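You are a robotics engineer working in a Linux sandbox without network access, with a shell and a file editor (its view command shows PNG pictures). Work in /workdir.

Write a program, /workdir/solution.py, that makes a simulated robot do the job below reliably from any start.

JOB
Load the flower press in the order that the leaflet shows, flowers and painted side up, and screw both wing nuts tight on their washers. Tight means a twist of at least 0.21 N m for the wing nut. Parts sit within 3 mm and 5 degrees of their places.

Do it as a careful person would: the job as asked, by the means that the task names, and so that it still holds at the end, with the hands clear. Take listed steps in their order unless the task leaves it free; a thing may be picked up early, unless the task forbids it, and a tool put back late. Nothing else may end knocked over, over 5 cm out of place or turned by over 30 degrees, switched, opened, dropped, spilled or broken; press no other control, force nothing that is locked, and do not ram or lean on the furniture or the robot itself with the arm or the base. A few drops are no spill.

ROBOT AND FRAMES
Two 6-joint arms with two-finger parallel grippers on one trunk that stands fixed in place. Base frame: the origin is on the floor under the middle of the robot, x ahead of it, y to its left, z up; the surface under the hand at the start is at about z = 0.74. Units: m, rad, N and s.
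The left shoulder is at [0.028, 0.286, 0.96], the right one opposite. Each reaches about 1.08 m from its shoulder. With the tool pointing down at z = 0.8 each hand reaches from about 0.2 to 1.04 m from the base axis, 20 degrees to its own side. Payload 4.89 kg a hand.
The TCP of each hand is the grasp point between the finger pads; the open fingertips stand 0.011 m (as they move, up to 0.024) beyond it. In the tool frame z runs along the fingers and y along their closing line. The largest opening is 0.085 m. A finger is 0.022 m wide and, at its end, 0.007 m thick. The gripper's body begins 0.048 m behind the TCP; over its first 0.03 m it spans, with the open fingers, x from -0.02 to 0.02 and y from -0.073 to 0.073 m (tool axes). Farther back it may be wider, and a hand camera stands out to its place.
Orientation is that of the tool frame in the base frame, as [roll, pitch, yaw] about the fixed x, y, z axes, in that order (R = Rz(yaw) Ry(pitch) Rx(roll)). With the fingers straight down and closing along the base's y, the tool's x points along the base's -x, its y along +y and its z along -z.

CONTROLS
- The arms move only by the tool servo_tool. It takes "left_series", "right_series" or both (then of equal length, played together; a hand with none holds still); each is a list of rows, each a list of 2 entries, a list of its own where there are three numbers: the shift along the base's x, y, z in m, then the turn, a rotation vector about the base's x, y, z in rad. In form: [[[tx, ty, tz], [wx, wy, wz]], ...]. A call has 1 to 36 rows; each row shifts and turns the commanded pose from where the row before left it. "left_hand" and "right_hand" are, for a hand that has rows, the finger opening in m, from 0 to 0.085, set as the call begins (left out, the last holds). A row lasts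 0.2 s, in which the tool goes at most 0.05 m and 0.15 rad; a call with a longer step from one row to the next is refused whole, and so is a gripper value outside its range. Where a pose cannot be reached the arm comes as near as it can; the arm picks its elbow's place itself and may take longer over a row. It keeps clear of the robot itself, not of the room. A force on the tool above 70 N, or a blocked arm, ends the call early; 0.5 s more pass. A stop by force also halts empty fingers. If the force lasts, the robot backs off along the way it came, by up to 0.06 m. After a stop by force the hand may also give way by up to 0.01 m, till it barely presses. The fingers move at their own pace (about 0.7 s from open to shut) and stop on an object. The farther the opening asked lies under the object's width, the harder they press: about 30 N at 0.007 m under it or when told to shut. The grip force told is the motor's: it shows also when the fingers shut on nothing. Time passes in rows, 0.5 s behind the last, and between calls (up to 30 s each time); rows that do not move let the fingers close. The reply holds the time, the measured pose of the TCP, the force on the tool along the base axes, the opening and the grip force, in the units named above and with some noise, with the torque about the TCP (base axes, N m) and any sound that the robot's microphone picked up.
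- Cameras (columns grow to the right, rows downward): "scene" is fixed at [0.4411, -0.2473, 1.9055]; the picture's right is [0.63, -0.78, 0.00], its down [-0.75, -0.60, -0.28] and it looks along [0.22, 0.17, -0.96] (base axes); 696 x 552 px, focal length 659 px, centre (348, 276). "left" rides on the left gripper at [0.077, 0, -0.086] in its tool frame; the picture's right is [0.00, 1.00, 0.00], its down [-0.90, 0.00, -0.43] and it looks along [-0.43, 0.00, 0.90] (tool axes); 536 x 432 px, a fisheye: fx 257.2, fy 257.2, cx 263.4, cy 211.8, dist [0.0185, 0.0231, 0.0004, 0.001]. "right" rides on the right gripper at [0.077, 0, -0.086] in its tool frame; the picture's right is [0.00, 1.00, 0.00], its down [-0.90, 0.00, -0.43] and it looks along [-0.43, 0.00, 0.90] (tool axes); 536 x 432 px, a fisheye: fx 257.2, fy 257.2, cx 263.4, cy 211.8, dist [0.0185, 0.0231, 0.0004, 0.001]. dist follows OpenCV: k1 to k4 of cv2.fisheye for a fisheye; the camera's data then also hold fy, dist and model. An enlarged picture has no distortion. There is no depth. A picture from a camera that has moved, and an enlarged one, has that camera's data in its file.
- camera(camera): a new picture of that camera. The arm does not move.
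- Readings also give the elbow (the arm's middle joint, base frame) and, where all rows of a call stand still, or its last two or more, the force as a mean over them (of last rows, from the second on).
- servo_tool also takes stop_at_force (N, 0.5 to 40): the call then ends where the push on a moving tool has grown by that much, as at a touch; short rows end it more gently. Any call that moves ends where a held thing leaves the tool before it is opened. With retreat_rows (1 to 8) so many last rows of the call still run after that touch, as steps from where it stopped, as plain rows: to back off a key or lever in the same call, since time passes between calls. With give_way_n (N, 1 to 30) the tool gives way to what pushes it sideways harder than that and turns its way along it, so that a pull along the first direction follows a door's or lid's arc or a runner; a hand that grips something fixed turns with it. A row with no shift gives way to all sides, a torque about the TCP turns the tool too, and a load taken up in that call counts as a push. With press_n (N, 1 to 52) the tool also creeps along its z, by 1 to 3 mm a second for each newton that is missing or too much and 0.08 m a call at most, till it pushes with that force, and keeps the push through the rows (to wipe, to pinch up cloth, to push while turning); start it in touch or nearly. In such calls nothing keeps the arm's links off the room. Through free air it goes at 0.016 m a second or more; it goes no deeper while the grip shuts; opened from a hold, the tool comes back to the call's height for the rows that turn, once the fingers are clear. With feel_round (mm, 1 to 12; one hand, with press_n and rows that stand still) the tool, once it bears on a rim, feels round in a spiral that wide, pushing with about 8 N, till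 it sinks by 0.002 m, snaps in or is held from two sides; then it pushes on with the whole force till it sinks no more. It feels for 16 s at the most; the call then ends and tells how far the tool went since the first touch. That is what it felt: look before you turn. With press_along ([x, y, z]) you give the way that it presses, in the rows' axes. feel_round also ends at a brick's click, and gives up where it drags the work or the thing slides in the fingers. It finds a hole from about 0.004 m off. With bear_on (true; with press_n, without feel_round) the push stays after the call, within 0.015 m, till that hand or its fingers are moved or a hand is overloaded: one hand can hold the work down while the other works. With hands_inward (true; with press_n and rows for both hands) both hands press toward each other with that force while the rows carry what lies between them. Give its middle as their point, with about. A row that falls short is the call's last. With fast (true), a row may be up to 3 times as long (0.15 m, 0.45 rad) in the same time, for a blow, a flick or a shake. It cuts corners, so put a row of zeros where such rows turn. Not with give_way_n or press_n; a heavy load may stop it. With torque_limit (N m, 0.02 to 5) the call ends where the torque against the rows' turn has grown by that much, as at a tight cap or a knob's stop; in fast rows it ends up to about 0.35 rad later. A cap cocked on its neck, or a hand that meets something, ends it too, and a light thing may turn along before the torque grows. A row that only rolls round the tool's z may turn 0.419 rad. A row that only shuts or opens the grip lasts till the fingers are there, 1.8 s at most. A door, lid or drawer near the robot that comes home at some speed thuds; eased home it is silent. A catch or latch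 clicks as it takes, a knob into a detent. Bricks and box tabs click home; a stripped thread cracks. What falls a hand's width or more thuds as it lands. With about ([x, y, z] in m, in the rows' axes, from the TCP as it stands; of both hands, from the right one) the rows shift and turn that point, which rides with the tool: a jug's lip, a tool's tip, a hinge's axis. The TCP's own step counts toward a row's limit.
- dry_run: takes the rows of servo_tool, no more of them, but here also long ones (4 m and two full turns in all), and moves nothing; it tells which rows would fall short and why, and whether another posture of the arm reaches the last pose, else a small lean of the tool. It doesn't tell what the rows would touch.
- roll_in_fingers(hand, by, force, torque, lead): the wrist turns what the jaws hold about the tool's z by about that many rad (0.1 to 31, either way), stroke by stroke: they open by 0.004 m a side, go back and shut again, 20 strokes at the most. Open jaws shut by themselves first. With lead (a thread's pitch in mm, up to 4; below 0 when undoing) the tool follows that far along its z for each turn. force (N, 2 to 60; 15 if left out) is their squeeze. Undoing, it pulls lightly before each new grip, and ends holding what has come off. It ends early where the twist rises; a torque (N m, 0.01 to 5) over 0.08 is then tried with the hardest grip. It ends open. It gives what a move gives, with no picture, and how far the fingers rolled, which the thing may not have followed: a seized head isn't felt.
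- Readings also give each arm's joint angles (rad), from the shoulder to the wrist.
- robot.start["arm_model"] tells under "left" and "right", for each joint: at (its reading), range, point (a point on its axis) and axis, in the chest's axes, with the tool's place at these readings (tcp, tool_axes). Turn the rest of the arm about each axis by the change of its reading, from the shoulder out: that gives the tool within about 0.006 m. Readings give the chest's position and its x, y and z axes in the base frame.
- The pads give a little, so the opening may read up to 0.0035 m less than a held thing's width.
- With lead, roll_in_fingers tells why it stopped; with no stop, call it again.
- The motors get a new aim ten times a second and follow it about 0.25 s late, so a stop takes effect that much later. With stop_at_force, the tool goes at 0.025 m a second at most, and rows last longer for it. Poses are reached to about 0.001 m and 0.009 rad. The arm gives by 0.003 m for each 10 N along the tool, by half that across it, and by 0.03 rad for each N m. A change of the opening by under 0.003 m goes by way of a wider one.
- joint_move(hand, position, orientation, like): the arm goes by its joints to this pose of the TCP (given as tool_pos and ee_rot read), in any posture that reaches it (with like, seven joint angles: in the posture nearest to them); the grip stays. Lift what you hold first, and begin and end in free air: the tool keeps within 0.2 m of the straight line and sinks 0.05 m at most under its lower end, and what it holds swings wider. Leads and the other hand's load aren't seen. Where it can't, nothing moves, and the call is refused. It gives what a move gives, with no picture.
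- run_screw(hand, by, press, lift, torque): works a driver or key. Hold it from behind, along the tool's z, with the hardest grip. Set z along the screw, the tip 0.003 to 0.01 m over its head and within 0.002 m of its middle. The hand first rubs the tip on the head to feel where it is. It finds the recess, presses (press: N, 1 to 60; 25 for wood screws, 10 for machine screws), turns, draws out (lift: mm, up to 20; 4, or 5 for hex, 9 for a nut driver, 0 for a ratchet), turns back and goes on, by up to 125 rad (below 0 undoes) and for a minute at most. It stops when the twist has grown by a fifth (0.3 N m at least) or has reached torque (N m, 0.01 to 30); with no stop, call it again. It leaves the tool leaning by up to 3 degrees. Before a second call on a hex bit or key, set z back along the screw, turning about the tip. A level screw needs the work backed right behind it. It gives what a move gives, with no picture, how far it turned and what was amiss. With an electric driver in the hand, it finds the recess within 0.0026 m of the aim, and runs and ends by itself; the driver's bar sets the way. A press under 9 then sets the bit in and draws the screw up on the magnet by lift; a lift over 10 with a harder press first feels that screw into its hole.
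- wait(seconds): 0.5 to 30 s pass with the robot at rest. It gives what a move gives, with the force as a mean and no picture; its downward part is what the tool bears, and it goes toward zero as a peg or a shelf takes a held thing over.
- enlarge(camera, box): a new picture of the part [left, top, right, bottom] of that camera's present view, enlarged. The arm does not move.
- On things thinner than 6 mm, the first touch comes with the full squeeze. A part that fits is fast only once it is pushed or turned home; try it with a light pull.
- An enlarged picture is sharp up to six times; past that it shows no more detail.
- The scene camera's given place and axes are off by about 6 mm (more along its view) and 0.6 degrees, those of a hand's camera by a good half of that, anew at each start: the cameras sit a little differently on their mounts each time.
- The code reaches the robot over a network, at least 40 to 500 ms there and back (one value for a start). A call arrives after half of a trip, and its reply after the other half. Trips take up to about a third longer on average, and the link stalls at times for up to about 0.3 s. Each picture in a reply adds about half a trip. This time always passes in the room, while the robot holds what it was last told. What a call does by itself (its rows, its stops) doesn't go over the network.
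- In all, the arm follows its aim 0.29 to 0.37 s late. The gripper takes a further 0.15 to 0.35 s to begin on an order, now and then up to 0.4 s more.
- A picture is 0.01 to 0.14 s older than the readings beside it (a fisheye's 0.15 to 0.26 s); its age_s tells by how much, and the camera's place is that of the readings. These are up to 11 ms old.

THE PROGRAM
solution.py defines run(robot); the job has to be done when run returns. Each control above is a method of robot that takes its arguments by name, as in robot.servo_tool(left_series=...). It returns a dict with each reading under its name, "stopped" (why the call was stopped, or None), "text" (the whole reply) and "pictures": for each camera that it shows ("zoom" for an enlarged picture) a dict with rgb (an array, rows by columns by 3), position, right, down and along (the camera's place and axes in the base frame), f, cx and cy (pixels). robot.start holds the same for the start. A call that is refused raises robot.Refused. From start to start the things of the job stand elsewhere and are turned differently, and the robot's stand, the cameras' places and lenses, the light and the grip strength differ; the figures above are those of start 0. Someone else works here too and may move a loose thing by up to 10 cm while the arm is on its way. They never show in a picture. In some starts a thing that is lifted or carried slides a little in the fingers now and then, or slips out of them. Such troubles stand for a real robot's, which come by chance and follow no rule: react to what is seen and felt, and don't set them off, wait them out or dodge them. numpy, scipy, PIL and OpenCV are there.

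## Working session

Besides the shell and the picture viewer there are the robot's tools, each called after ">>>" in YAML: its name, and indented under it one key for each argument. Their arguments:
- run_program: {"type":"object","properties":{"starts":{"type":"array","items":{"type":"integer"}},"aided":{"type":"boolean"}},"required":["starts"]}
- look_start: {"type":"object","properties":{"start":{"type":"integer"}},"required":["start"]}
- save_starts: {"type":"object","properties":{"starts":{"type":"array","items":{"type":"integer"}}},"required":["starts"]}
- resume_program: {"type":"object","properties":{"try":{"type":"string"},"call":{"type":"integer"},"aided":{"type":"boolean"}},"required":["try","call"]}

Start 0 reads:
t: 0.0
left_tool_pos: [0.6555, 0.1393, 0.9979]
left_ee_rot: [3.142, 0.0, -3.142]
left_wrist_force: [-0.5, 0.0, 1.1]
left_wrist_torque: [0.01, 0.0, 0.03]
left_width: 0.0851
left_grasp_force: 0.0
left_joint angles: [0.236, 0.407, 0.0, 1.449, 1.855, 1.571, 0.236]
left_elbow: [0.2225, 0.3779, 1.3502]
right_tool_pos: [0.5607, -0.3125, 1.0253]
right_ee_rot: [3.141, 0.0, -3.142]
right_wrist_force: [0.2, -0.7, 0.4]
right_wrist_torque: [0.0, -0.03, -0.02]
right_width: 0.0853
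right_grasp_force: 0.0
right_joint angles: [-0.052, 0.047, 0.0, 1.827, 1.874, 1.571, -0.052]
right_elbow: [0.0808, -0.4133, 1.3848]
chest position: [0.0, -0.0, 0.9601]
chest axes: [[1.0, 0.0, 0.0], [0.0, 1.0, 0.0], [0.0, 0.0, 1.0]]
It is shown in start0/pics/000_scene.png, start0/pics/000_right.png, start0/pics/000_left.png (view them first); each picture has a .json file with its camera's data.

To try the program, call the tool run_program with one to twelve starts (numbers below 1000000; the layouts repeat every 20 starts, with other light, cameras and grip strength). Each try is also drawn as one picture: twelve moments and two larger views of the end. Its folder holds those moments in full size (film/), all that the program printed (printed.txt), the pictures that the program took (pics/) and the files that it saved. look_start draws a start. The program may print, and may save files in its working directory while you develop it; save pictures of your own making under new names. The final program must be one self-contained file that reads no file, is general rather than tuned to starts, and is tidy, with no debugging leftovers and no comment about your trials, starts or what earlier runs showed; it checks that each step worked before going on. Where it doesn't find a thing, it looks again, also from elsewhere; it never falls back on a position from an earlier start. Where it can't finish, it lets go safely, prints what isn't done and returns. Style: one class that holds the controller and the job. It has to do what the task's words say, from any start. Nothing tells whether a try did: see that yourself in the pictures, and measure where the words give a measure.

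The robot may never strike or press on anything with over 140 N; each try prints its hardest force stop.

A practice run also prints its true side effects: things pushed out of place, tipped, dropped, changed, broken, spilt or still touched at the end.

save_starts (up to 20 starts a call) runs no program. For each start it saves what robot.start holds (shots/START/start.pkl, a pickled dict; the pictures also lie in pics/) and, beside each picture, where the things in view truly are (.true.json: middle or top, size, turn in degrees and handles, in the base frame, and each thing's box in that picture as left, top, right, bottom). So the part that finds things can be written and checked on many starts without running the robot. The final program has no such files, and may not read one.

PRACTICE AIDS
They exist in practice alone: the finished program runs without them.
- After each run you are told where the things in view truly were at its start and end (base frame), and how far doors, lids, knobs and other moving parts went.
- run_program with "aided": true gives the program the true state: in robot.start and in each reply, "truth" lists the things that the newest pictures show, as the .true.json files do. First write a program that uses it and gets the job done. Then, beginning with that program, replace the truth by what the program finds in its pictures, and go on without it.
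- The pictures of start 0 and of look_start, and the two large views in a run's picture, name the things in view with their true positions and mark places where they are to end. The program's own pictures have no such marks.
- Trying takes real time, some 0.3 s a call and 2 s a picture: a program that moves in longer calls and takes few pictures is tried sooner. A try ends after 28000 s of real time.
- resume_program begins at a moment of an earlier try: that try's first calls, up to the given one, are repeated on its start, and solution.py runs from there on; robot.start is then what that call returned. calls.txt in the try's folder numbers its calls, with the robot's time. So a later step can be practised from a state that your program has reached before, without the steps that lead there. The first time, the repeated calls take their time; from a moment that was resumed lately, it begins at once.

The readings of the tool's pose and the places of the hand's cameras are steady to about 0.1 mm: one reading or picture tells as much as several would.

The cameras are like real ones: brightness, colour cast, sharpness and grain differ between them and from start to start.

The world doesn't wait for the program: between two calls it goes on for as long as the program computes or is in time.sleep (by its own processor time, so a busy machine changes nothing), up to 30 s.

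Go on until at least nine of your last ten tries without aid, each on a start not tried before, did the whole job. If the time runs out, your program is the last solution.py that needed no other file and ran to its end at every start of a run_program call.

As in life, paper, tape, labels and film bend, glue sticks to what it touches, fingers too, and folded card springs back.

```bash
cd /workdir; ls -laR . | head -50; cat start0/pics/*.json; nproc; free -g; python3 -V
```

```text
.:
total 16
drwxr-xr-x  4 agent agent 4096 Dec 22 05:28 .
drwxr-xr-x 22 root  root  4096 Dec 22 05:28 ..
drwxr-xr-x  2 agent agent 4096 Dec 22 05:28 pics
drwxr-xr-x  3 agent agent 4096 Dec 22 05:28 start0

./pics:
total 8
drwxr-xr-x 2 agent agent 4096 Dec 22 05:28 .
drwxr-xr-x 4 agent agent 4096 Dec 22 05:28 ..

./start0:
total 12
drwxr-xr-x 3 agent agent 4096 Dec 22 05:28 .
drwxr-xr-x 4 agent agent 4096 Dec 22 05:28 ..
drwxr-xr-x 2 agent agent 4096 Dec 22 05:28 pics

./start0/pics:
total 1188
drwxr-xr-x 2 agent agent   4096 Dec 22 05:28 .
drwxr-xr-x 3 agent agent   4096 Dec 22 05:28 ..
-rw-r--r-- 1 agent agent    271 Jan  1  1970 000_left.json
-rw-r--r-- 1 agent agent 317625 Jan  1  1970 000_left.png
-rw-r--r-- 1 agent agent    270 Jan  1  1970 000_right.json
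-rw-r--r-- 1 agent agent 328664 Jan  1  1970 000_right.png
-rw-r--r-- 1 agent agent    198 Jan  1  1970 000_scene.json
-rw-r--r-- 1 agent agent 540704 Jan  1  1970 000_scene.png
{"position": [0.5786, 0.1393, 1.0837], "right": [-0.0008, 1.0, -0.0013], "down": [0.9031, 0.0013, 0.4294], "along": [0.4294, -0.0009, -0.9031], "f": 257.2, "cx": 263.4, "cy": 211.8, "fy": 257.2, "dist": [0.0185, 0.0231, 0.0004, 0.001], "model": "fisheye", "age_s": 0.198}{"position": [0.4836, -0.3118, 1.1102], "right": [-0.0009, 1.0, -0.0014], "down": [0.9033, 0.0014, 0.429], "along": [0.429, -0.0009, -0.9033], "f": 257.2, "cx": 263.4, "cy": 211.8, "fy": 257.2, "dist": [0.0185, 0.0231, 0.0004, 0.001], "model": "fisheye", "age_s": 0.242}{"position": [0.4411, -0.2473, 1.9055], "right": [0.6259, -0.7799, 0.0], "down": [-0.7489, -0.601, -0.2793], "along": [0.2178, 0.1748, -0.9602], "f": 658.8, "cx": 348.0, "cy": 276.0, "age_s": 0.092}2
               total        used        free      shared  buff/cache   available
Mem:               3           0           3           0           0           3
Swap:              0           0           0
Python 3.13.15
```

View /workdir/start0/pics/000_scene.png

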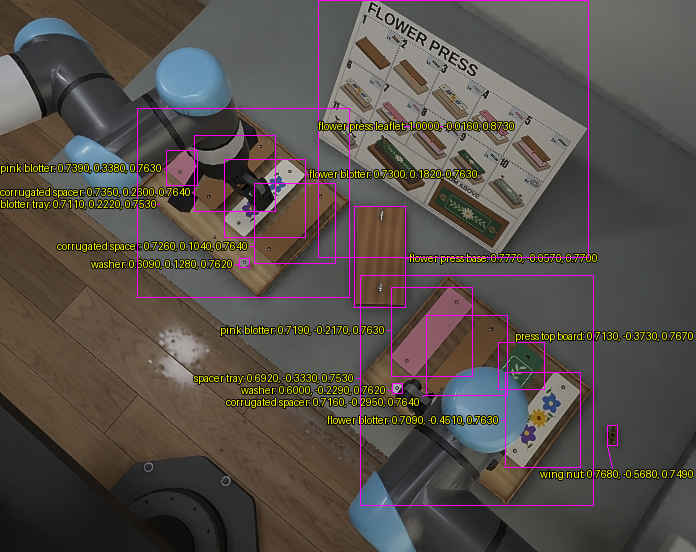

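View /workdir/start0/pics/000_left.png

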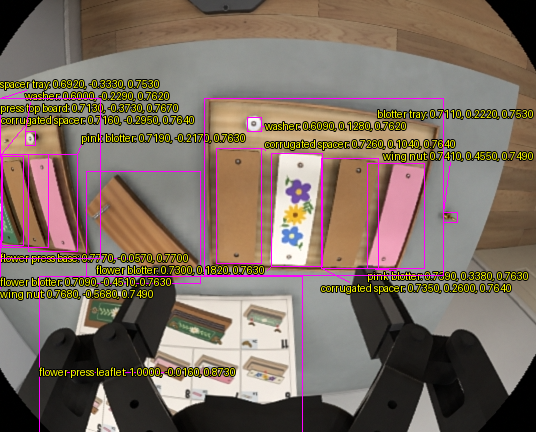

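View /workdir/start0/pics/000_right.png

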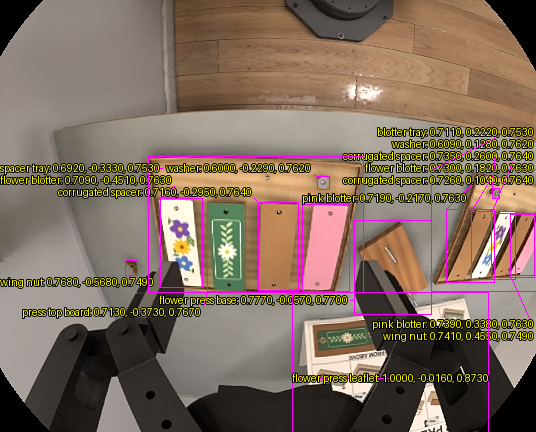

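>>> save_starts:
  starts: [0,1,2,3,4,5,6,7,8,9,10,11,12,13,14,15,16,17,18,19]

```text
shots/0: start.pkl, pics/000_scene.true.json, pics/000_right.true.json, pics/000_left.true.json
shots/1: start.pkl, pics/000_scene.true.json, pics/000_right.true.json, pics/000_left.true.json
shots/2: start.pkl, pics/000_scene.true.json, pics/000_right.true.json, pics/000_left.true.json
shots/3: start.pkl, pics/000_scene.true.json, pics/000_right.true.json, pics/000_left.true.json
shots/4: start.pkl, pics/000_scene.true.json, pics/000_right.true.json, pics/000_left.true.json
shots/5: start.pkl, pics/000_scene.true.json, pics/000_right.true.json, pics/000_left.true.json
shots/6: start.pkl, pics/000_scene.true.json, pics/000_right.true.json, pics/000_left.true.json
shots/7: start.pkl, pics/000_scene.true.json, pics/000_right.true.json, pics/000_left.true.json
shots/8: start.pkl, pics/000_scene.true.json, pics/000_right.true.json, pics/000_left.true.json
shots/9: start.pkl, pics/000_scene.true.json, pics/000_right.true.json, pics/000_left.true.json
shots/10: start.pkl, pics/000_scene.true.json, pics/000_right.true.json, pics/000_left.true.json
shots/11: start.pkl, pics/000_scene.true.json, pics/000_right.true.json, pics/000_left.true.json
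shots/12: start.pkl, pics/000_scene.true.json, pics/000_right.true.json, pics/000_left.true.json
shots/13: start.pkl, pics/000_scene.true.json, pics/000_right.true.json, pics/000_left.true.json
shots/14: start.pkl, pics/000_scene.true.json, pics/000_right.true.json, pics/000_left.true.json
shots/15: start.pkl, pics/000_scene.true.json, pics/000_right.true.json, pics/000_left.true.json
shots/16: start.pkl, pics/000_scene.true.json, pics/000_right.true.json, pics/000_left.true.json
shots/17: start.pkl, pics/000_scene.true.json, pics/000_right.true.json, pics/000_left.true.json
shots/18: start.pkl, pics/000_scene.true.json, pics/000_right.true.json, pics/000_left.true.json
shots/19: start.pkl, pics/000_scene.true.json, pics/000_right.true.json, pics/000_left.true.json
```

```bash
cd /workdir; ls -R shots/0; cat shots/0/pics/000_scene.true.json; echo; python3 -c "
import pickle
s=pickle.load(open('shots/0/start.pkl','rb'))
for k,v in s.items():
    if k=='pictures':
        for c,p in v.items(): print(c,{a:(b if a!='rgb' else b.shape) for a,b in p.items()})
    else: print(k,repr(v))
"
```

```text
shots/0:
pics
start.pkl

shots/0/pics:
000_left.json
000_left.png
000_left.true.json
000_right.json
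000_right.png
000_right.true.json
000_scene.json
000_scene.png
000_scene.true.json
{"time_s": 0.0, "things": [{"name": "flower press base", "centre": [0.777, -0.057, 0.77], "size": [0.19, 0.09, 0.061], "yaw": 37.0, "tilt": 0, "foot_top_z": [0.74, 0.801], "box": [354, 206, 405, 307]}, {"name": "corrugated spacer", "centre": [0.726, 0.104, 0.764], "size": [0.168, 0.054, 0.004], "yaw": -3.0, "tilt": 0, "foot_top_z": [0.762, 0.766], "box": [254, 183, 335, 263]}, {"name": "flower blotter", "centre": [0.73, 0.182, 0.763], "size": [0.168, 0.054, 0.002], "yaw": -3.0, "tilt": 0, "foot_top_z": [0.762, 0.764], "box": [224, 159, 305, 237]}, {"name": "pink blotter", "centre": [0.719, -0.217, 0.763], "size": [0.168, 0.054, 0.002], "yaw": -2.0, "tilt": 0, "foot_top_z": [0.762, 0.764], "box": [391, 287, 472, 376]}, {"name": "corrugated spacer", "centre": [0.716, -0.295, 0.764], "size": [0.168, 0.054, 0.004], "yaw": -2.0, "tilt": 0, "foot_top_z": [0.762, 0.766], "box": [426, 315, 507, 395]}, {"name": "flower blotter", "centre": [0.709, -0.451, 0.763], "size": [0.168, 0.054, 0.002], "yaw": -2.0, "tilt": 0, "foot_top_z": [0.762, 0.764], "box": [505, 372, 580, 467]}, {"name": "pink blotter", "centre": [0.739, 0.338, 0.763], "size": [0.168, 0.054, 0.002], "yaw": -3.0, "tilt": 0, "foot_top_z": [0.762, 0.764], "box": [166, 150, 197, 185]}, {"name": "corrugated spacer", "centre": [0.735, 0.26, 0.764], "size": [0.168, 0.054, 0.004], "yaw": -3.0, "tilt": 0, "foot_top_z": [0.762, 0.766], "box": [194, 135, 275, 211]}, {"name": "press top board", "centre": [0.713, -0.373, 0.767], "size": [0.168, 0.054, 0.009], "yaw": -2.0, "tilt": 0, "foot_top_z": [0.762, 0.771], "box": [498, 342, 544, 389]}, {"name": "washer", "centre": [0.609, 0.128, 0.762], "size": [0.018, 0.018, 0.002], "yaw": -93.0, "tilt": 0,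 "foot_top_z": [0.761, 0.763], "box": [239, 258, 249, 267]}, {"name": "washer", "centre": [0.6, -0.229, 0.762], "size": [0.018, 0.018, 0.002], "yaw": -92.0, "tilt": 0, "foot_top_z": [0.761, 0.763], "box": [392, 383, 402, 393]}, {"name": "wing nut", "centre": [0.741, 0.455, 0.749], "size": [0.032, 0.013, 0.018], "yaw": -106.0, "tilt": 0, "foot_top_z": [0.74, 0.757]}, {"name": "wing nut", "centre": [0.768, -0.568, 0.749], "size": [0.032, 0.013, 0.018], "yaw": -155.0, "tilt": 0, "foot_top_z": [0.74, 0.757], "box": [607, 425, 617, 445]}, {"name": "blotter tray", "centre": [0.711, 0.222, 0.753], "size": [0.32, 0.25, 0.026], "yaw": -93.0, "tilt": 0, "foot_top_z": [0.74, 0.766], "box": [137, 108, 349, 297]}, {"name": "spacer tray", "centre": [0.692, -0.333, 0.753], "size": [0.32, 0.25, 0.026], "yaw": -92.0, "tilt": 0, "foot_top_z": [0.74, 0.766], "box": [360, 275, 593, 505]}, {"name": "flower press leaflet", "centre": [1.0, -0.016, 0.873], "size": [0.42, 0.193, 0.265], "yaw": -88.0, "tilt": 0, "foot_top_z": [0.74, 1.005], "box": [318, 0, 588, 257]}]}
stopped None
text 't: 0.0\nleft_tool_pos: [0.6555, 0.1393, 0.9979]\nleft_ee_rot: [3.142, 0.0, -3.142]\nleft_wrist_force: [-0.5, 0.0, 1.1]\nleft_wrist_torque: [0.01, 0.0, 0.03]\nleft_width: 0.0851\nleft_grasp_force: 0.0\nleft_joint angles: [0.236, 0.407, 0.0, 1.449, 1.855, 1.571, 0.236]\nleft_elbow: [0.2225, 0.3779, 1.3502]\nright_tool_pos: [0.5607, -0.3125, 1.0253]\nright_ee_rot: [3.141, 0.0, -3.142]\nright_wrist_force: [0.2, -0.7, 0.4]\nright_wrist_torque: [0.0, -0.03, -0.02]\nright_width: 0.0853\nright_grasp_force: 0.0\nright_joint angles: [-0.052, 0.047, 0.0, 1.827, 1.874, 1.571, -0.052]\nright_elbow: [0.0808, -0.4133, 1.3848]\nchest position: [0.0, -0.0, 0.9601]\nchest axes: [[1.0, 0.0, 0.0], [0.0, 1.0, 0.0], [0.0, 0.0, 1.0]]'
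t 0.0
left_tool_pos [0.6555, 0.1393, 0.9979]
left_ee_rot [3.142, 0.0, -3.142]
left_wrist_force [-0.5, 0.0, 1.1]
left_wrist_torque [0.01, 0.0, 0.03]
left_width 0.0851
left_grasp_force 0.0
left_joint angles [0.236, 0.407, 0.0, 1.449, 1.855, 1.571, 0.236]
left_elbow [0.2225, 0.3779, 1.3502]
right_tool_pos [0.5607, -0.3125, 1.0253]
right_ee_rot [3.141, 0.0, -3.142]
right_wrist_force [0.2, -0.7, 0.4]
right_wrist_torque [0.0, -0.03, -0.02]
right_width 0.0853
right_grasp_force 0.0
right_joint angles [-0.052, 0.047, 0.0, 1.827, 1.874, 1.571, -0.052]
right_elbow [0.0808, -0.4133, 1.3848]
chest position [0.0, -0.0, 0.9601]
chest axes [[1.0, 0.0, 0.0], [0.0, 1.0, 0.0], [0.0, 0.0, 1.0]]
scene {'position': array([ 0.4411, -0.2473,  1.9055]), 'right': array([ 0.6259, -0.7799,  0.    ]), 'down': array([-0.7489, -0.601 , -0.2793]), 'along': array([ 0.2178,  0.1748, -0.9602]), 'f': 658.8, 'cx': 348.0, 'cy': 276.0, 'age_s': 0.092, 'rgb': (552, 696, 3)}
right {'position': array([ 0.4836, -0.3118,  1.1102]), 'right': array([-9.0e-04,  1.0e+00, -1.4e-03]), 'down': array([0.9033, 0.0014, 0.429 ]), 'along': array([ 4.290e-01, -9.000e-04, -9.033e-01]), 'f': 257.2, 'cx': 263.4, 'cy': 211.8, 'fy': 257.2, 'dist': array([0.0185, 0.0231, 0.0004, 0.001 ]), 'model': 'fisheye', 'age_s': 0.242, 'rgb': (432, 536, 3)}
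left {'position': array([0.5786, 0.1393, 1.0837]), 'right': array([-8.0e-04,  1.0e+00, -1.3e-03]), 'down': array([0.9031, 0.0013, 0.4294]), 'along': array([ 4.294e-01, -9.000e-04, -9.031e-01]), 'f': 257.2, 'cx': 263.4, 'cy': 211.8, 'fy': 257.2, 'dist': array([0.0185, 0.0231, 0.0004, 0.001 ]), 'model': 'fisheye', 'age_s': 0.198, 'rgb': (432, 536, 3)}
arm_model {'left': {'at': [0.23544, 0.40736, 0.0, 1.44845, 1.85581, 1.57045, 0.23544], 'range': [[-2.96706, 2.96706], [-1.65806, 1.95477], [0.0, 0.0], [0.03491, 2.86234], [-1.15192, 4.76475], [-2.96706, 2.96706], [-3.05433, 3.05433]], 'point': [[0.06, 0.42, 0.0], [0.0278, 0.2858, 0.0], [0.0278, 0.2858, 0.0], [0.2221, 0.3739, 0.3902], [0.5879, 0.2862, 0.28], [0.5583, 0.1627, 0.28], [0.6555, 0.1393, 0.1801]], 'axis': [[0.0, 0.0, -1.0], [0.2333, 0.9724, 0.0], [0.0, 0.0, 0.0], [0.2333, 0.9724, 0.0], [-0.2333, -0.9724, 0.0], [0.9724, -0.2333, 0.0001], [-0.0001, 0.0003, 1.0]], 'slides': [False, False, False, False, False, False, False], 'tcp': [0.6556, 0.1393, 0.038], 'tool_axes': [[-1.0, 0.0, -0.0001], [0.0, 1.0, -0.0003], [0.0001, -0.0003, -1.0]]}, 'right': {'at': [-0.05306, 0.0473, 0.0, 1.82719, 1.87448, 1.5708, -0.05306], 'range': [[-2.96706, 2.96706], [-1.65806, 1.95477], [0.0, 0.0], [0.03491, 2.86234], [-1.15192, 4.76475], [-2.96706, 2.96706], [-3.05433, 3.05433]], 'point': [[0.06, -0.42, 0.0], [0.0673, -0.2822, 0.0], [0.0673, -0.2822, 0.0], [0.0804, -0.4141, 0.4245], [0.454, -0.4339, 0.3073], [0.4607, -0.3071, 0.3073], [0.5606, -0.3124, 0.2074]], 'axis': [[0.0, 0.0, 1.0], [0.0531, 0.9986, 0.0], [0.0, 0.0, 0.0], [0.0531, 0.9986, 0.0], [-0.0531, -0.9986, 0.0], [-0.9986, 0.0531, -0.0001], [0.0001, 0.0, -1.0]], 'slides': [False, False, False, False, False, False, False], 'tcp': [0.5606, -0.3124, 0.0653], 'tool_axes': [[-1.0, 0.0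, -0.0001], [0.0, 1.0, 0.0], [0.0001, 0.0, -1.0]]}}
```

```bash
cd /workdir; python3 -c "
import pickle,numpy as np
from PIL import Image
for g in range(5):
    ims=[pickle.load(open(f'shots/{i}/start.pkl','rb'))['pictures']['scene']['rgb'] for i in range(g*4,g*4+4)]
    print([i.shape for i in ims])
    H=max(i.shape[0] for i in ims);W=max(i.shape[1] for i in ims)
    o=np.zeros((2*H,2*W,3),np.uint8)
    for k,i in enumerate(ims): o[(k//2)*H:(k//2)*H+i.shape[0],(k%2)*W:(k%2)*W+i.shape[1]]=i
    Image.fromarray(o).save(f'pics/sc{g}.png')
"
```

```text
[(552, 696, 3), (552, 696, 3), (552, 696, 3), (552, 696, 3)]
[(552, 696, 3), (552, 696, 3), (552, 696, 3), (552, 696, 3)]
[(552, 696, 3), (552, 696, 3), (552, 696, 3), (552, 696, 3)]
[(552, 696, 3), (552, 696, 3), (552, 696, 3), (552, 696, 3)]
[(552, 696, 3), (552, 696, 3), (552, 696, 3), (552, 696, 3)]
```

View /workdir/pics/sc0.png

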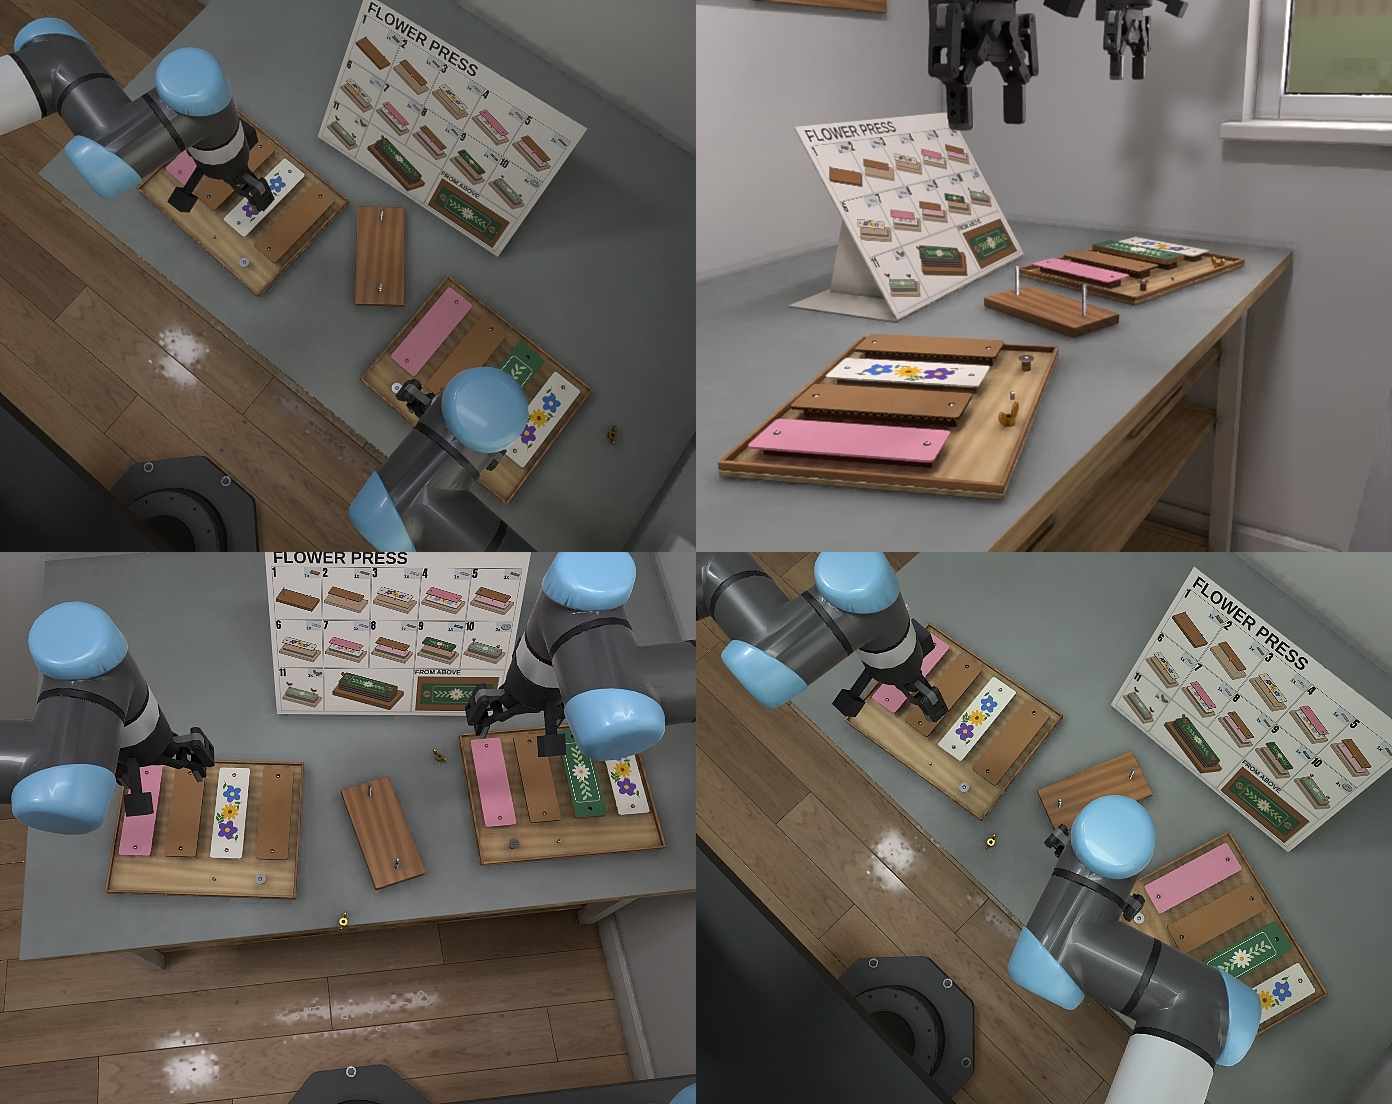

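View /workdir/pics/sc1.png

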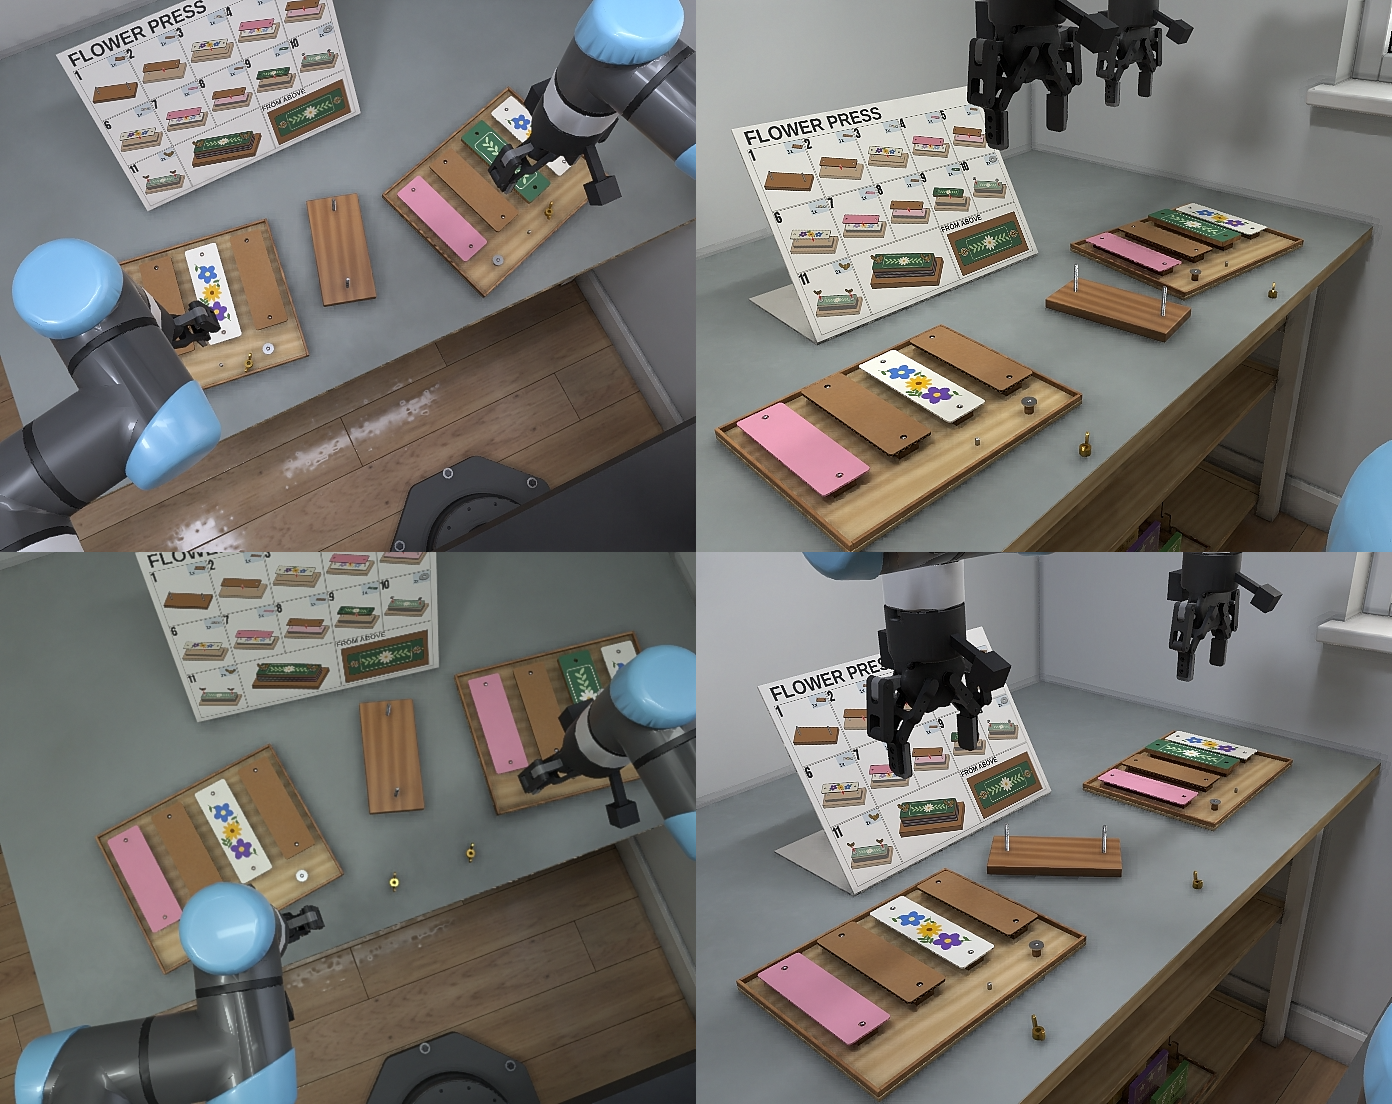

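```bash
cd /workdir; python3 -c "
import json,pickle
for i in range(20):
    t=json.load(open(f'shots/{i}/pics/000_scene.true.json'))['things']
    s=pickle.load(open(f'shots/{i}/start.pkl','rb'))
    print('==',i,s['left_tool_pos'],s['right_tool_pos'],s['pictures']['scene']['position'],s['chest position'])
    print('; '.join(f\"{x['name'].replace('flower press ','').replace('corrugated ','').replace(' blotter','').replace('press ','')} {x['centre'][0]:.3f},{x['centre'][1]:.3f} {x['yaw']:.0f}\"+(f\" tilt{x['tilt']}\" if x['tilt'] else '') for x in sorted(t,key=lambda x:-x['centre'][1])))
"
```

```text
== 0 [0.6555, 0.1393, 0.9979] [0.5607, -0.3125, 1.0253] [ 0.4411 -0.2473  1.9055] [0.0, -0.0, 0.9601]
wing nut 0.741,0.455 -106; pink 0.739,0.338 -3; spacer 0.735,0.260 -3; blotter tray 0.711,0.222 -93; flower 0.730,0.182 -3; washer 0.609,0.128 -93; spacer 0.726,0.104 -3; leaflet 1.000,-0.016 -88; base 0.777,-0.057 37; pink 0.719,-0.217 -2; washer 0.600,-0.229 -92; spacer 0.716,-0.295 -2; spacer tray 0.692,-0.333 -92; top board 0.713,-0.373 -2; flower 0.709,-0.451 -2; wing nut 0.768,-0.568 -155
== 1 [0.5245, 0.1981, 1.0376] [0.6361, -0.393, 1.0749] [0.1296 0.7874 1.0734] [-0.0001, 0.0001, 0.9599]
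pink 0.575,0.356 20; spacer 0.602,0.283 20; blotter tray 0.594,0.239 -70; wing nut 0.484,0.238 89; flower 0.628,0.209 20; spacer 0.655,0.136 20; washer 0.539,0.112 -70; base 0.622,-0.094 161; leaflet 0.909,-0.164 -84; washer 0.543,-0.254 -105; pink 0.661,-0.268 -15; spacer 0.641,-0.344 -15; spacer tray 0.610,-0.376 -105; top board 0.621,-0.419 -15; wing nut 0.481,-0.444 147 tilt2; flower 0.601,-0.494 -15
== 2 [0.606, 0.1989, 1.0538] [0.6287, -0.2671, 1.0537] [0.2293 0.0028 1.8215] [0.0002, 0.0001, 0.9599]
pink 0.687,0.313 -8; spacer 0.676,0.236 -8; blotter tray 0.649,0.201 -98; flower 0.665,0.159 -8; washer 0.540,0.115 -98; spacer 0.654,0.082 -8; wing nut 0.456,-0.016 -22; base 0.606,-0.100 -168; leaflet 0.931,-0.153 -97; wing nut 0.739,-0.221 -142; pink 0.674,-0.305 -1; washer 0.556,-0.320 -91; spacer 0.673,-0.383 -1; spacer tray 0.651,-0.422 -91; top board 0.672,-0.461 -1; flower 0.671,-0.539 -1
== 3 [0.5662, 0.2361, 1.0076] [0.5443, -0.134, 1.0171] [ 0.4114 -0.1716  1.8662] [-0.0002, -0.0, 0.9602]
pink 0.643,0.382 7; spacer 0.653,0.305 7; blotter tray 0.636,0.264 -83; flower 0.662,0.228 7; washer 0.553,0.153 -83; spacer 0.672,0.150 7; wing nut 0.515,0.050 -170; base 0.710,-0.023 156; wing nut 0.543,-0.093 -100; washer 0.593,-0.231 -109; pink 0.710,-0.253 -19; spacer 0.685,-0.326 -19; spacer tray 0.652,-0.356 -109; top board 0.660,-0.400 -19; flower 0.635,-0.474 -19
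== 4 [0.5287, 0.3697, 1.0673] [0.5447, -0.1318, 1.0792] [0.3178 0.2363 1.8265] [0.0001, -0.0, 0.9601]
pink 0.693,0.467 -7; spacer 0.683,0.390 -7; blotter tray 0.657,0.354 -97; flower 0.674,0.312 -7; wing nut 0.542,0.304 143 tilt2; washer 0.549,0.266 -97; spacer 0.664,0.235 -7; base 0.658,0.087 165; pink 0.632,-0.092 17; washer 0.524,-0.143 -73; spacer 0.655,-0.166 17; spacer tray 0.646,-0.210 -73; top board 0.679,-0.241 17; wing nut 0.566,-0.269 -37; flower 0.702,-0.315 17
== 5 [0.5385, 0.1558, 1.0616] [0.6922, -0.2706, 1.0097] [0.0507 0.7302 1.2478] [0.0001, 0.0001, 0.9599]
pink 0.641,0.400 -3; spacer 0.636,0.323 -3; blotter tray 0.612,0.285 -93; flower 0.632,0.245 -3; wing nut 0.424,0.202 117; washer 0.510,0.191 -93; spacer 0.627,0.167 -3; leaflet 0.909,0.028 -95; base 0.575,-0.084 -174; washer 0.536,-0.240 -100; pink 0.655,-0.245 -10; wing nut 0.423,-0.277 111; spacer 0.641,-0.321 -10; spacer tray 0.613,-0.356 -100; top board 0.627,-0.398 -10; flower 0.614,-0.475 -10
== 6 [0.5275, 0.1896, 0.9959] [0.595, -0.2426, 0.9887] [0.4568 0.1095 1.8534] [0.0001, 0.0002, 0.9599]
pink 0.704,0.359 9; spacer 0.716,0.282 9; blotter tray 0.701,0.240 -81; flower 0.729,0.205 9; spacer 0.741,0.128 9; washer 0.622,0.126 -81; wing nut 0.563,-0.009 157; base 0.761,-0.079 165; wing nut 0.564,-0.141 -29; pink 0.749,-0.263 -6; washer 0.630,-0.268 -96; spacer 0.741,-0.340 -6; spacer tray 0.716,-0.377 -96; top board 0.734,-0.418 -6; flower 0.726,-0.496 -6
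== 7 [0.6032, 0.2997, 1.0074] [0.5413, -0.1458, 1.0095] [0.0625 0.7873 1.3045] [0.0002, 0.0, 0.9601]
pink 0.647,0.451 -1; spacer 0.646,0.373 -1; blotter tray 0.623,0.334 -91; wing nut 0.442,0.333 151; flower 0.644,0.295 -1; washer 0.525,0.236 -91; spacer 0.642,0.217 -1; leaflet 0.897,0.075 -91; base 0.651,0.041 36; wing nut 0.456,-0.027 137; pink 0.661,-0.221 2; washer 0.543,-0.241 -88; spacer 0.663,-0.299 2; spacer tray 0.642,-0.338 -88; top board 0.665,-0.377 2; flower 0.667,-0.455 2
== 8 [0.6187, 0.2689, 1.0771] [0.5289, -0.1853, 1.0236] [ 0.3793 -0.0427  1.8198] [-0.0, 0.0001, 0.9599]
pink 0.754,0.444 -5; spacer 0.747,0.367 -5; blotter tray 0.722,0.329 -95; flower 0.741,0.289 -5; washer 0.618,0.238 -95; spacer 0.734,0.211 -5; base 0.763,0.028 -71; wing nut 0.655,-0.055 -156; pink 0.709,-0.140 2; washer 0.591,-0.160 -88; wing nut 0.552,-0.204 60; spacer 0.711,-0.218 2; spacer tray 0.690,-0.257 -88; top board 0.713,-0.296 2; flower 0.715,-0.374 2
== 9 [0.5504, 0.2595, 1.0334] [0.5706, -0.2202, 1.0656] [ 0.1317 -0.1575  1.8348] [0.0001, -0.0, 0.9599]
wing nut 0.708,0.406 23; pink 0.633,0.318 -7; spacer 0.624,0.240 -7; blotter tray 0.598,0.204 -97; flower 0.616,0.163 -7; washer 0.491,0.116 -97; spacer 0.607,0.086 -7; base 0.622,-0.058 -171; wing nut 0.681,-0.152 -168; pink 0.601,-0.263 12; washer 0.490,-0.305 -78; spacer 0.618,-0.339 12; spacer tray 0.605,-0.382 -78; top board 0.635,-0.415 12; flower 0.651,-0.491 12
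== 10 [0.5359, 0.164, 1.0856] [0.5395, -0.3368, 1.0625] [ 0.2828 -0.0914  1.8713] [0.0, -0.0001, 0.9599]
pink 0.574,0.364 8; spacer 0.585,0.286 8; blotter tray 0.569,0.245 -82; flower 0.597,0.209 8; spacer 0.608,0.132 8; washer 0.489,0.132 -82; wing nut 0.469,-0.011 -130; base 0.573,-0.051 -87; pink 0.562,-0.213 1; washer 0.444,-0.232 -89; spacer 0.563,-0.291 1; spacer tray 0.542,-0.330 -89; top board 0.564,-0.369 1; flower 0.565,-0.447 1; wing nut 0.609,-0.553 81
== 11 [0.5517, 0.0982, 0.9946] [0.5394, -0.2616, 0.9927] [0.2392 0.8235 1.0709] [-0.0, 0.0002, 0.9599]
pink 0.571,0.301 10; spacer 0.584,0.224 10; blotter tray 0.569,0.182 -80; flower 0.597,0.147 10; spacer 0.610,0.070 10; washer 0.491,0.067 -80; base 0.430,-0.117 -79; wing nut 0.658,-0.163 38; leaflet 0.847,-0.191 -90; wing nut 0.632,-0.227 -63; pink 0.549,-0.345 13; washer 0.438,-0.388 -77; spacer 0.566,-0.421 13; spacer tray 0.554,-0.464 -77; top board 0.584,-0.497 13; flower 0.601,-0.573 13
== 12 [0.4935, 0.3932, 0.996] [0.5504, -0.1058, 1.0429] [ 0.5135 -0.1279  1.8669] [0.0, -0.0001, 0.9599]
pink 0.765,0.481 7; spacer 0.775,0.404 7; blotter tray 0.758,0.362 -83; flower 0.784,0.326 7; washer 0.675,0.251 -83; spacer 0.794,0.249 7; wing nut 0.612,0.136 74; base 0.749,0.054 37; wing nut 0.581,0.002 -29; pink 0.755,-0.151 13; washer 0.644,-0.194 -77; spacer 0.772,-0.227 13; spacer tray 0.760,-0.270 -77; top board 0.790,-0.303 13; flower 0.807,-0.379 13
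== 13 [0.5979, 0.2258, 1.0245] [0.5448, -0.281, 0.9901] [ 0.35   -0.2154  1.8754] [-0.0001, 0.0002, 0.96]
wing nut 0.661,0.471 -152; pink 0.722,0.328 -2; spacer 0.719,0.250 -2; blotter tray 0.696,0.211 -92; flower 0.716,0.172 -2; washer 0.596,0.115 -92; spacer 0.713,0.094 -2; base 0.572,-0.062 31; wing nut 0.714,-0.064 52; pink 0.676,-0.259 8; washer 0.562,-0.293 -82; spacer 0.687,-0.337 8; spacer tray 0.671,-0.378 -82; top board 0.699,-0.414 8; flower 0.710,-0.491 8
== 14 [0.64, 0.2077, 1.0685] [0.6825, -0.3407, 1.0454] [0.2637 0.0146 1.8368] [-0.0001, 0.0001, 0.9599]
pink 0.630,0.333 19; spacer 0.655,0.259 19; blotter tray 0.647,0.215 -71; flower 0.680,0.185 19; spacer 0.705,0.112 19; washer 0.588,0.090 -71; wing nut 0.489,-0.090 40; base 0.635,-0.116 -11; wing nut 0.573,-0.211 41; pink 0.713,-0.318 -7; washer 0.593,-0.321 -97; spacer 0.703,-0.396 -7; spacer tray 0.677,-0.432 -97; top board 0.694,-0.473 -7; flower 0.685,-0.551 -7
== 15 [0.6579, 0.237, 1.0202] [0.5716, -0.3273, 1.0654] [0.4099 0.0198 1.8833] [-0.0001, -0.0001, 0.96]
pink 0.722,0.384 3; spacer 0.726,0.307 3; blotter tray 0.706,0.266 -87; flower 0.730,0.229 3; washer 0.615,0.162 -87; spacer 0.734,0.151 3; base 0.755,-0.012 -177; wing nut 0.542,-0.034 112; pink 0.713,-0.191 -1; washer 0.595,-0.206 -91; spacer 0.712,-0.269 -1; spacer tray 0.689,-0.308 -91; top board 0.711,-0.347 -1; flower 0.709,-0.425 -1; wing nut 0.774,-0.555 87
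== 16 [0.5461, 0.1263, 1.0212] [0.5815, -0.4268, 1.0244] [ 0.4332 -0.1319  1.8972] [0.0001, 0.0, 0.9601]
pink 0.719,0.340 8; spacer 0.729,0.263 8; blotter tray 0.712,0.221 -82; flower 0.739,0.185 8; washer 0.630,0.109 -82; spacer 0.749,0.108 8; wing nut 0.520,0.080 140; base 0.688,-0.110 -78; pink 0.749,-0.274 1; washer 0.631,-0.293 -89; spacer 0.750,-0.352 1; spacer tray 0.729,-0.391 -89; top board 0.752,-0.430 1; flower 0.753,-0.508 1; wing nut 0.756,-0.620 -36
== 17 [0.6627, 0.3209, 1.008] [0.5613, -0.2498, 1.0158] [0.4003 0.0595 1.8588] [-0.0002, -0.0001, 0.9602]
pink 0.703,0.435 -5; wing nut 0.485,0.388 23; spacer 0.696,0.358 -5; blotter tray 0.671,0.321 -95; flower 0.689,0.280 -5; washer 0.566,0.229 -95; spacer 0.683,0.202 -5; leaflet 0.954,0.054 -88; base 0.676,0.022 150; pink 0.700,-0.160 -5; washer 0.581,-0.168 -95; spacer 0.693,-0.238 -5; wing nut 0.494,-0.268 17; spacer tray 0.668,-0.275 -95; top board 0.687,-0.316 -5; flower 0.681,-0.394 -5
== 18 [0.5308, 0.2855, 1.0512] [0.6567, -0.1262, 1.0024] [0.0871 0.8546 1.1331] [0.0001, -0.0, 0.96]
pink 0.554,0.436 4; spacer 0.560,0.359 4; blotter tray 0.540,0.318 -86; flower 0.565,0.281 4; washer 0.451,0.212 -86; spacer 0.570,0.203 4; base 0.570,0.017 -94; wing nut 0.386,-0.005 -130; wing nut 0.460,-0.055 -170; leaflet 0.865,-0.081 -87; pink 0.566,-0.164 1; washer 0.448,-0.182 -89; spacer 0.567,-0.242 1; spacer tray 0.545,-0.281 -89; top board 0.568,-0.320 1; flower 0.569,-0.398 1
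== 19 [0.5443, 0.2921, 1.0881] [0.5424, -0.1419, 1.0432] [0.6717 0.7417 1.5181] [0.0002, -0.0001, 0.9601]
pink 0.754,0.405 -3; wing nut 0.542,0.347 -105; spacer 0.751,0.327 -3; blotter tray 0.727,0.289 -93; flower 0.747,0.249 -3; washer 0.627,0.193 -93; spacer 0.744,0.171 -3; base 0.680,0.012 148; wing nut 0.534,-0.120 161; pink 0.717,-0.145 -1; washer 0.599,-0.160 -91; spacer 0.715,-0.223 -1; spacer tray 0.692,-0.262 -91; top board 0.713,-0.301 -1; flower 0.712,-0.379 -1
```

```bash
cd /workdir; mkdir -p dev; cat > dev/base.py <<'EOF'
import numpy as np, cv2, pickle, time
from scipy.spatial.transform import Rotation as Rot
from PIL import Image

def Rdown(yaw, pitch=0.0):
    return (Rot.from_euler('z', yaw)*Rot.from_euler('y', pitch)).as_matrix() @ np.diag([-1.,1,-1])

class B:
    def __init__(s, robot):
        s.r = robot; s.last = robot.start; s.n=0; s.log=[]
    def pose(s, h):
        return np.array(s.last[h+'_tool_pos']), Rot.from_euler('xyz', s.last[h+'_ee_rot']).as_matrix()
    def call(s, name, **k):
        r = getattr(s.r, name)(**k)
        if 'left_tool_pos' in r: s.last = r
        return r
    def move(s, h, p=None, R=None, step=0.04, astep=0.13, grip=None, **k):
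        p0,R0 = s.pose(h)
        d = np.zeros(3) if p is None else np.array(p)-p0
        w = np.zeros(3) if R is None else Rot.from_matrix(R@R0.T).as_rotvec()
        n = int(max(1,np.ceil(np.linalg.norm(d)/step),np.ceil(np.linalg.norm(w)/astep)))
        rows=[[(d/n).tolist(),(w/n).tolist()]]*n
        if grip is not None: k[h+'_hand']=grip
        while rows:
            r=s.call('servo_tool', **{h+'_series':rows[:36]}, **k); rows=rows[36:]
            if r['stopped']: print('stopped',r['stopped']); break
        return r
    def save(s, name, pic):
        Image.fromarray(pic['rgb']).save(name+'.png')
        d=dict(pic); d['state']={k:v for k,v in s.last.items() if k not in('pictures','truth')}
        pickle.dump(d,open(name+'.pkl','wb'))
    def shot(s,h,name):
        r=s.call('camera',camera=h); s.save(name,r['pictures'][h]); return r['pictures'][h]
    def zoom(s,h,box,name):
        r=s.call('enlarge',camera=h,box=[int(x) for x in box]); p=r['pictures']['zoom']; s.save(name,p); return p
def project(pic,P):
    d=np.atleast_2d(P)-pic['position']
    x,y,z=d@pic['right'],d@pic['down'],d@pic['along']
    if pic.get('model')=='fisheye':
        r=np.hypot(x,y); t=np.arctan2(r,z); k=pic['dist']
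        td=t*(1+k[0]*t**2+k[1]*t**4+k[2]*t**6+k[3]*t**8); sc=td/np.maximum(r,1e-12)
    else: sc=1/z
    return np.c_[pic['cx']+pic['f']*x*sc, pic['cy']+pic.get('fy',pic['f'])*y*sc]
EOF
cat > dev/e1.py <<'EOF'
def run(robot):
    b=B(robot)
    T=robot.start['truth']
    print(type(T), str(T)[:600])
    t0=time.time()
    b.zoom('scene',[310,0,600,260],'leaf_scene')
    r=b.move('left',[0.68,0.0,1.0],Rdown(0,-0.6))
    print(r['text'], list(r.keys()), list(r['pictures'].keys()), time.time()-t0)
    p=b.shot('left','leaf0')
    uv=project(p,[[1.0,-0.016,0.873]])[0]
    z=b.zoom('left',[uv[0]-170,uv[1]-110,uv[0]+170,uv[1]+110],'leaf1')
    print({k:(v if k!='rgb' else v.shape) for k,v in z.items()})
    for i,(dx,dy) in enumerate([(-1,-1),(1,-1),(-1,1),(1,1)]):
        c=uv+np.array([dx*70,dy*45])
        b.zoom('left',[c[0]-85,c[1]-60,c[0]+85,c[1]+60],f'leafq{i}')
    b.move('left',[0.777,-0.057,0.87],Rdown(np.radians(37)))
    p=b.shot('left','base0')
    for i,sg in enumerate((-1,1)):
        uv=project(p,[[0.777+sg*0.07*np.cos(np.radians(37)),-0.057+sg*0.07*np.sin(np.radians(37)),0.78]])[0]
        z=b.zoom('left',[uv[0]-45,uv[1]-45,uv[0]+45,uv[1]+45],f'bolt{i}')
        print({k:(v if k!='rgb' else v.shape) for k,v in z.items()})
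    b.move('left',[0.66,0.15,0.83],Rdown(0))
    p=b.shot('left','tray0')
    uv=project(p,[[0.609,0.128,0.762]])[0]
    b.zoom('left',[uv[0]-45,uv[1]-45,uv[0]+45,uv[1]+45],'washer0')
    b.move('left',[0.58,0.15,0.81],Rdown(0,-0.5))
    p=b.shot('left','tray1')
    uv=project(p,[[0.609,0.128,0.762]])[0]
    b.zoom('left',[uv[0]-45,uv[1]-45,uv[0]+45,uv[1]+45],'washer1')
    uv=project(p,[[0.66,0.14,0.762]])[0]
    b.zoom('left',[uv[0]-110,uv[1]-60,uv[0]+110,uv[1]+60],'sheet1')
    b.move('left',[0.70,0.40,0.85],Rdown(0))
    b.move('left',[0.72,0.455,0.80],Rdown(0,-0.5))
    p=b.shot('left','nut0')
    uv=project(p,[[0.741,0.455,0.749]])[0]
    b.zoom('left',[uv[0]-45,uv[1]-45,uv[0]+45,uv[1]+45],'nut1')
    b.move('left',[0.80,0.455,0.80],Rdown(0))
    p=b.shot('left','nut2')
    uv=project(p,[[0.741,0.455,0.749]])[0]
    b.zoom('left',[uv[0]-45,uv[1]-45,uv[0]+45,uv[1]+45],'nut3')
    print(b.last['text'])
    print(time.time()-t0)
EOF
cat dev/base.py dev/e1.py > solution.py
```

```text
(no output)
```

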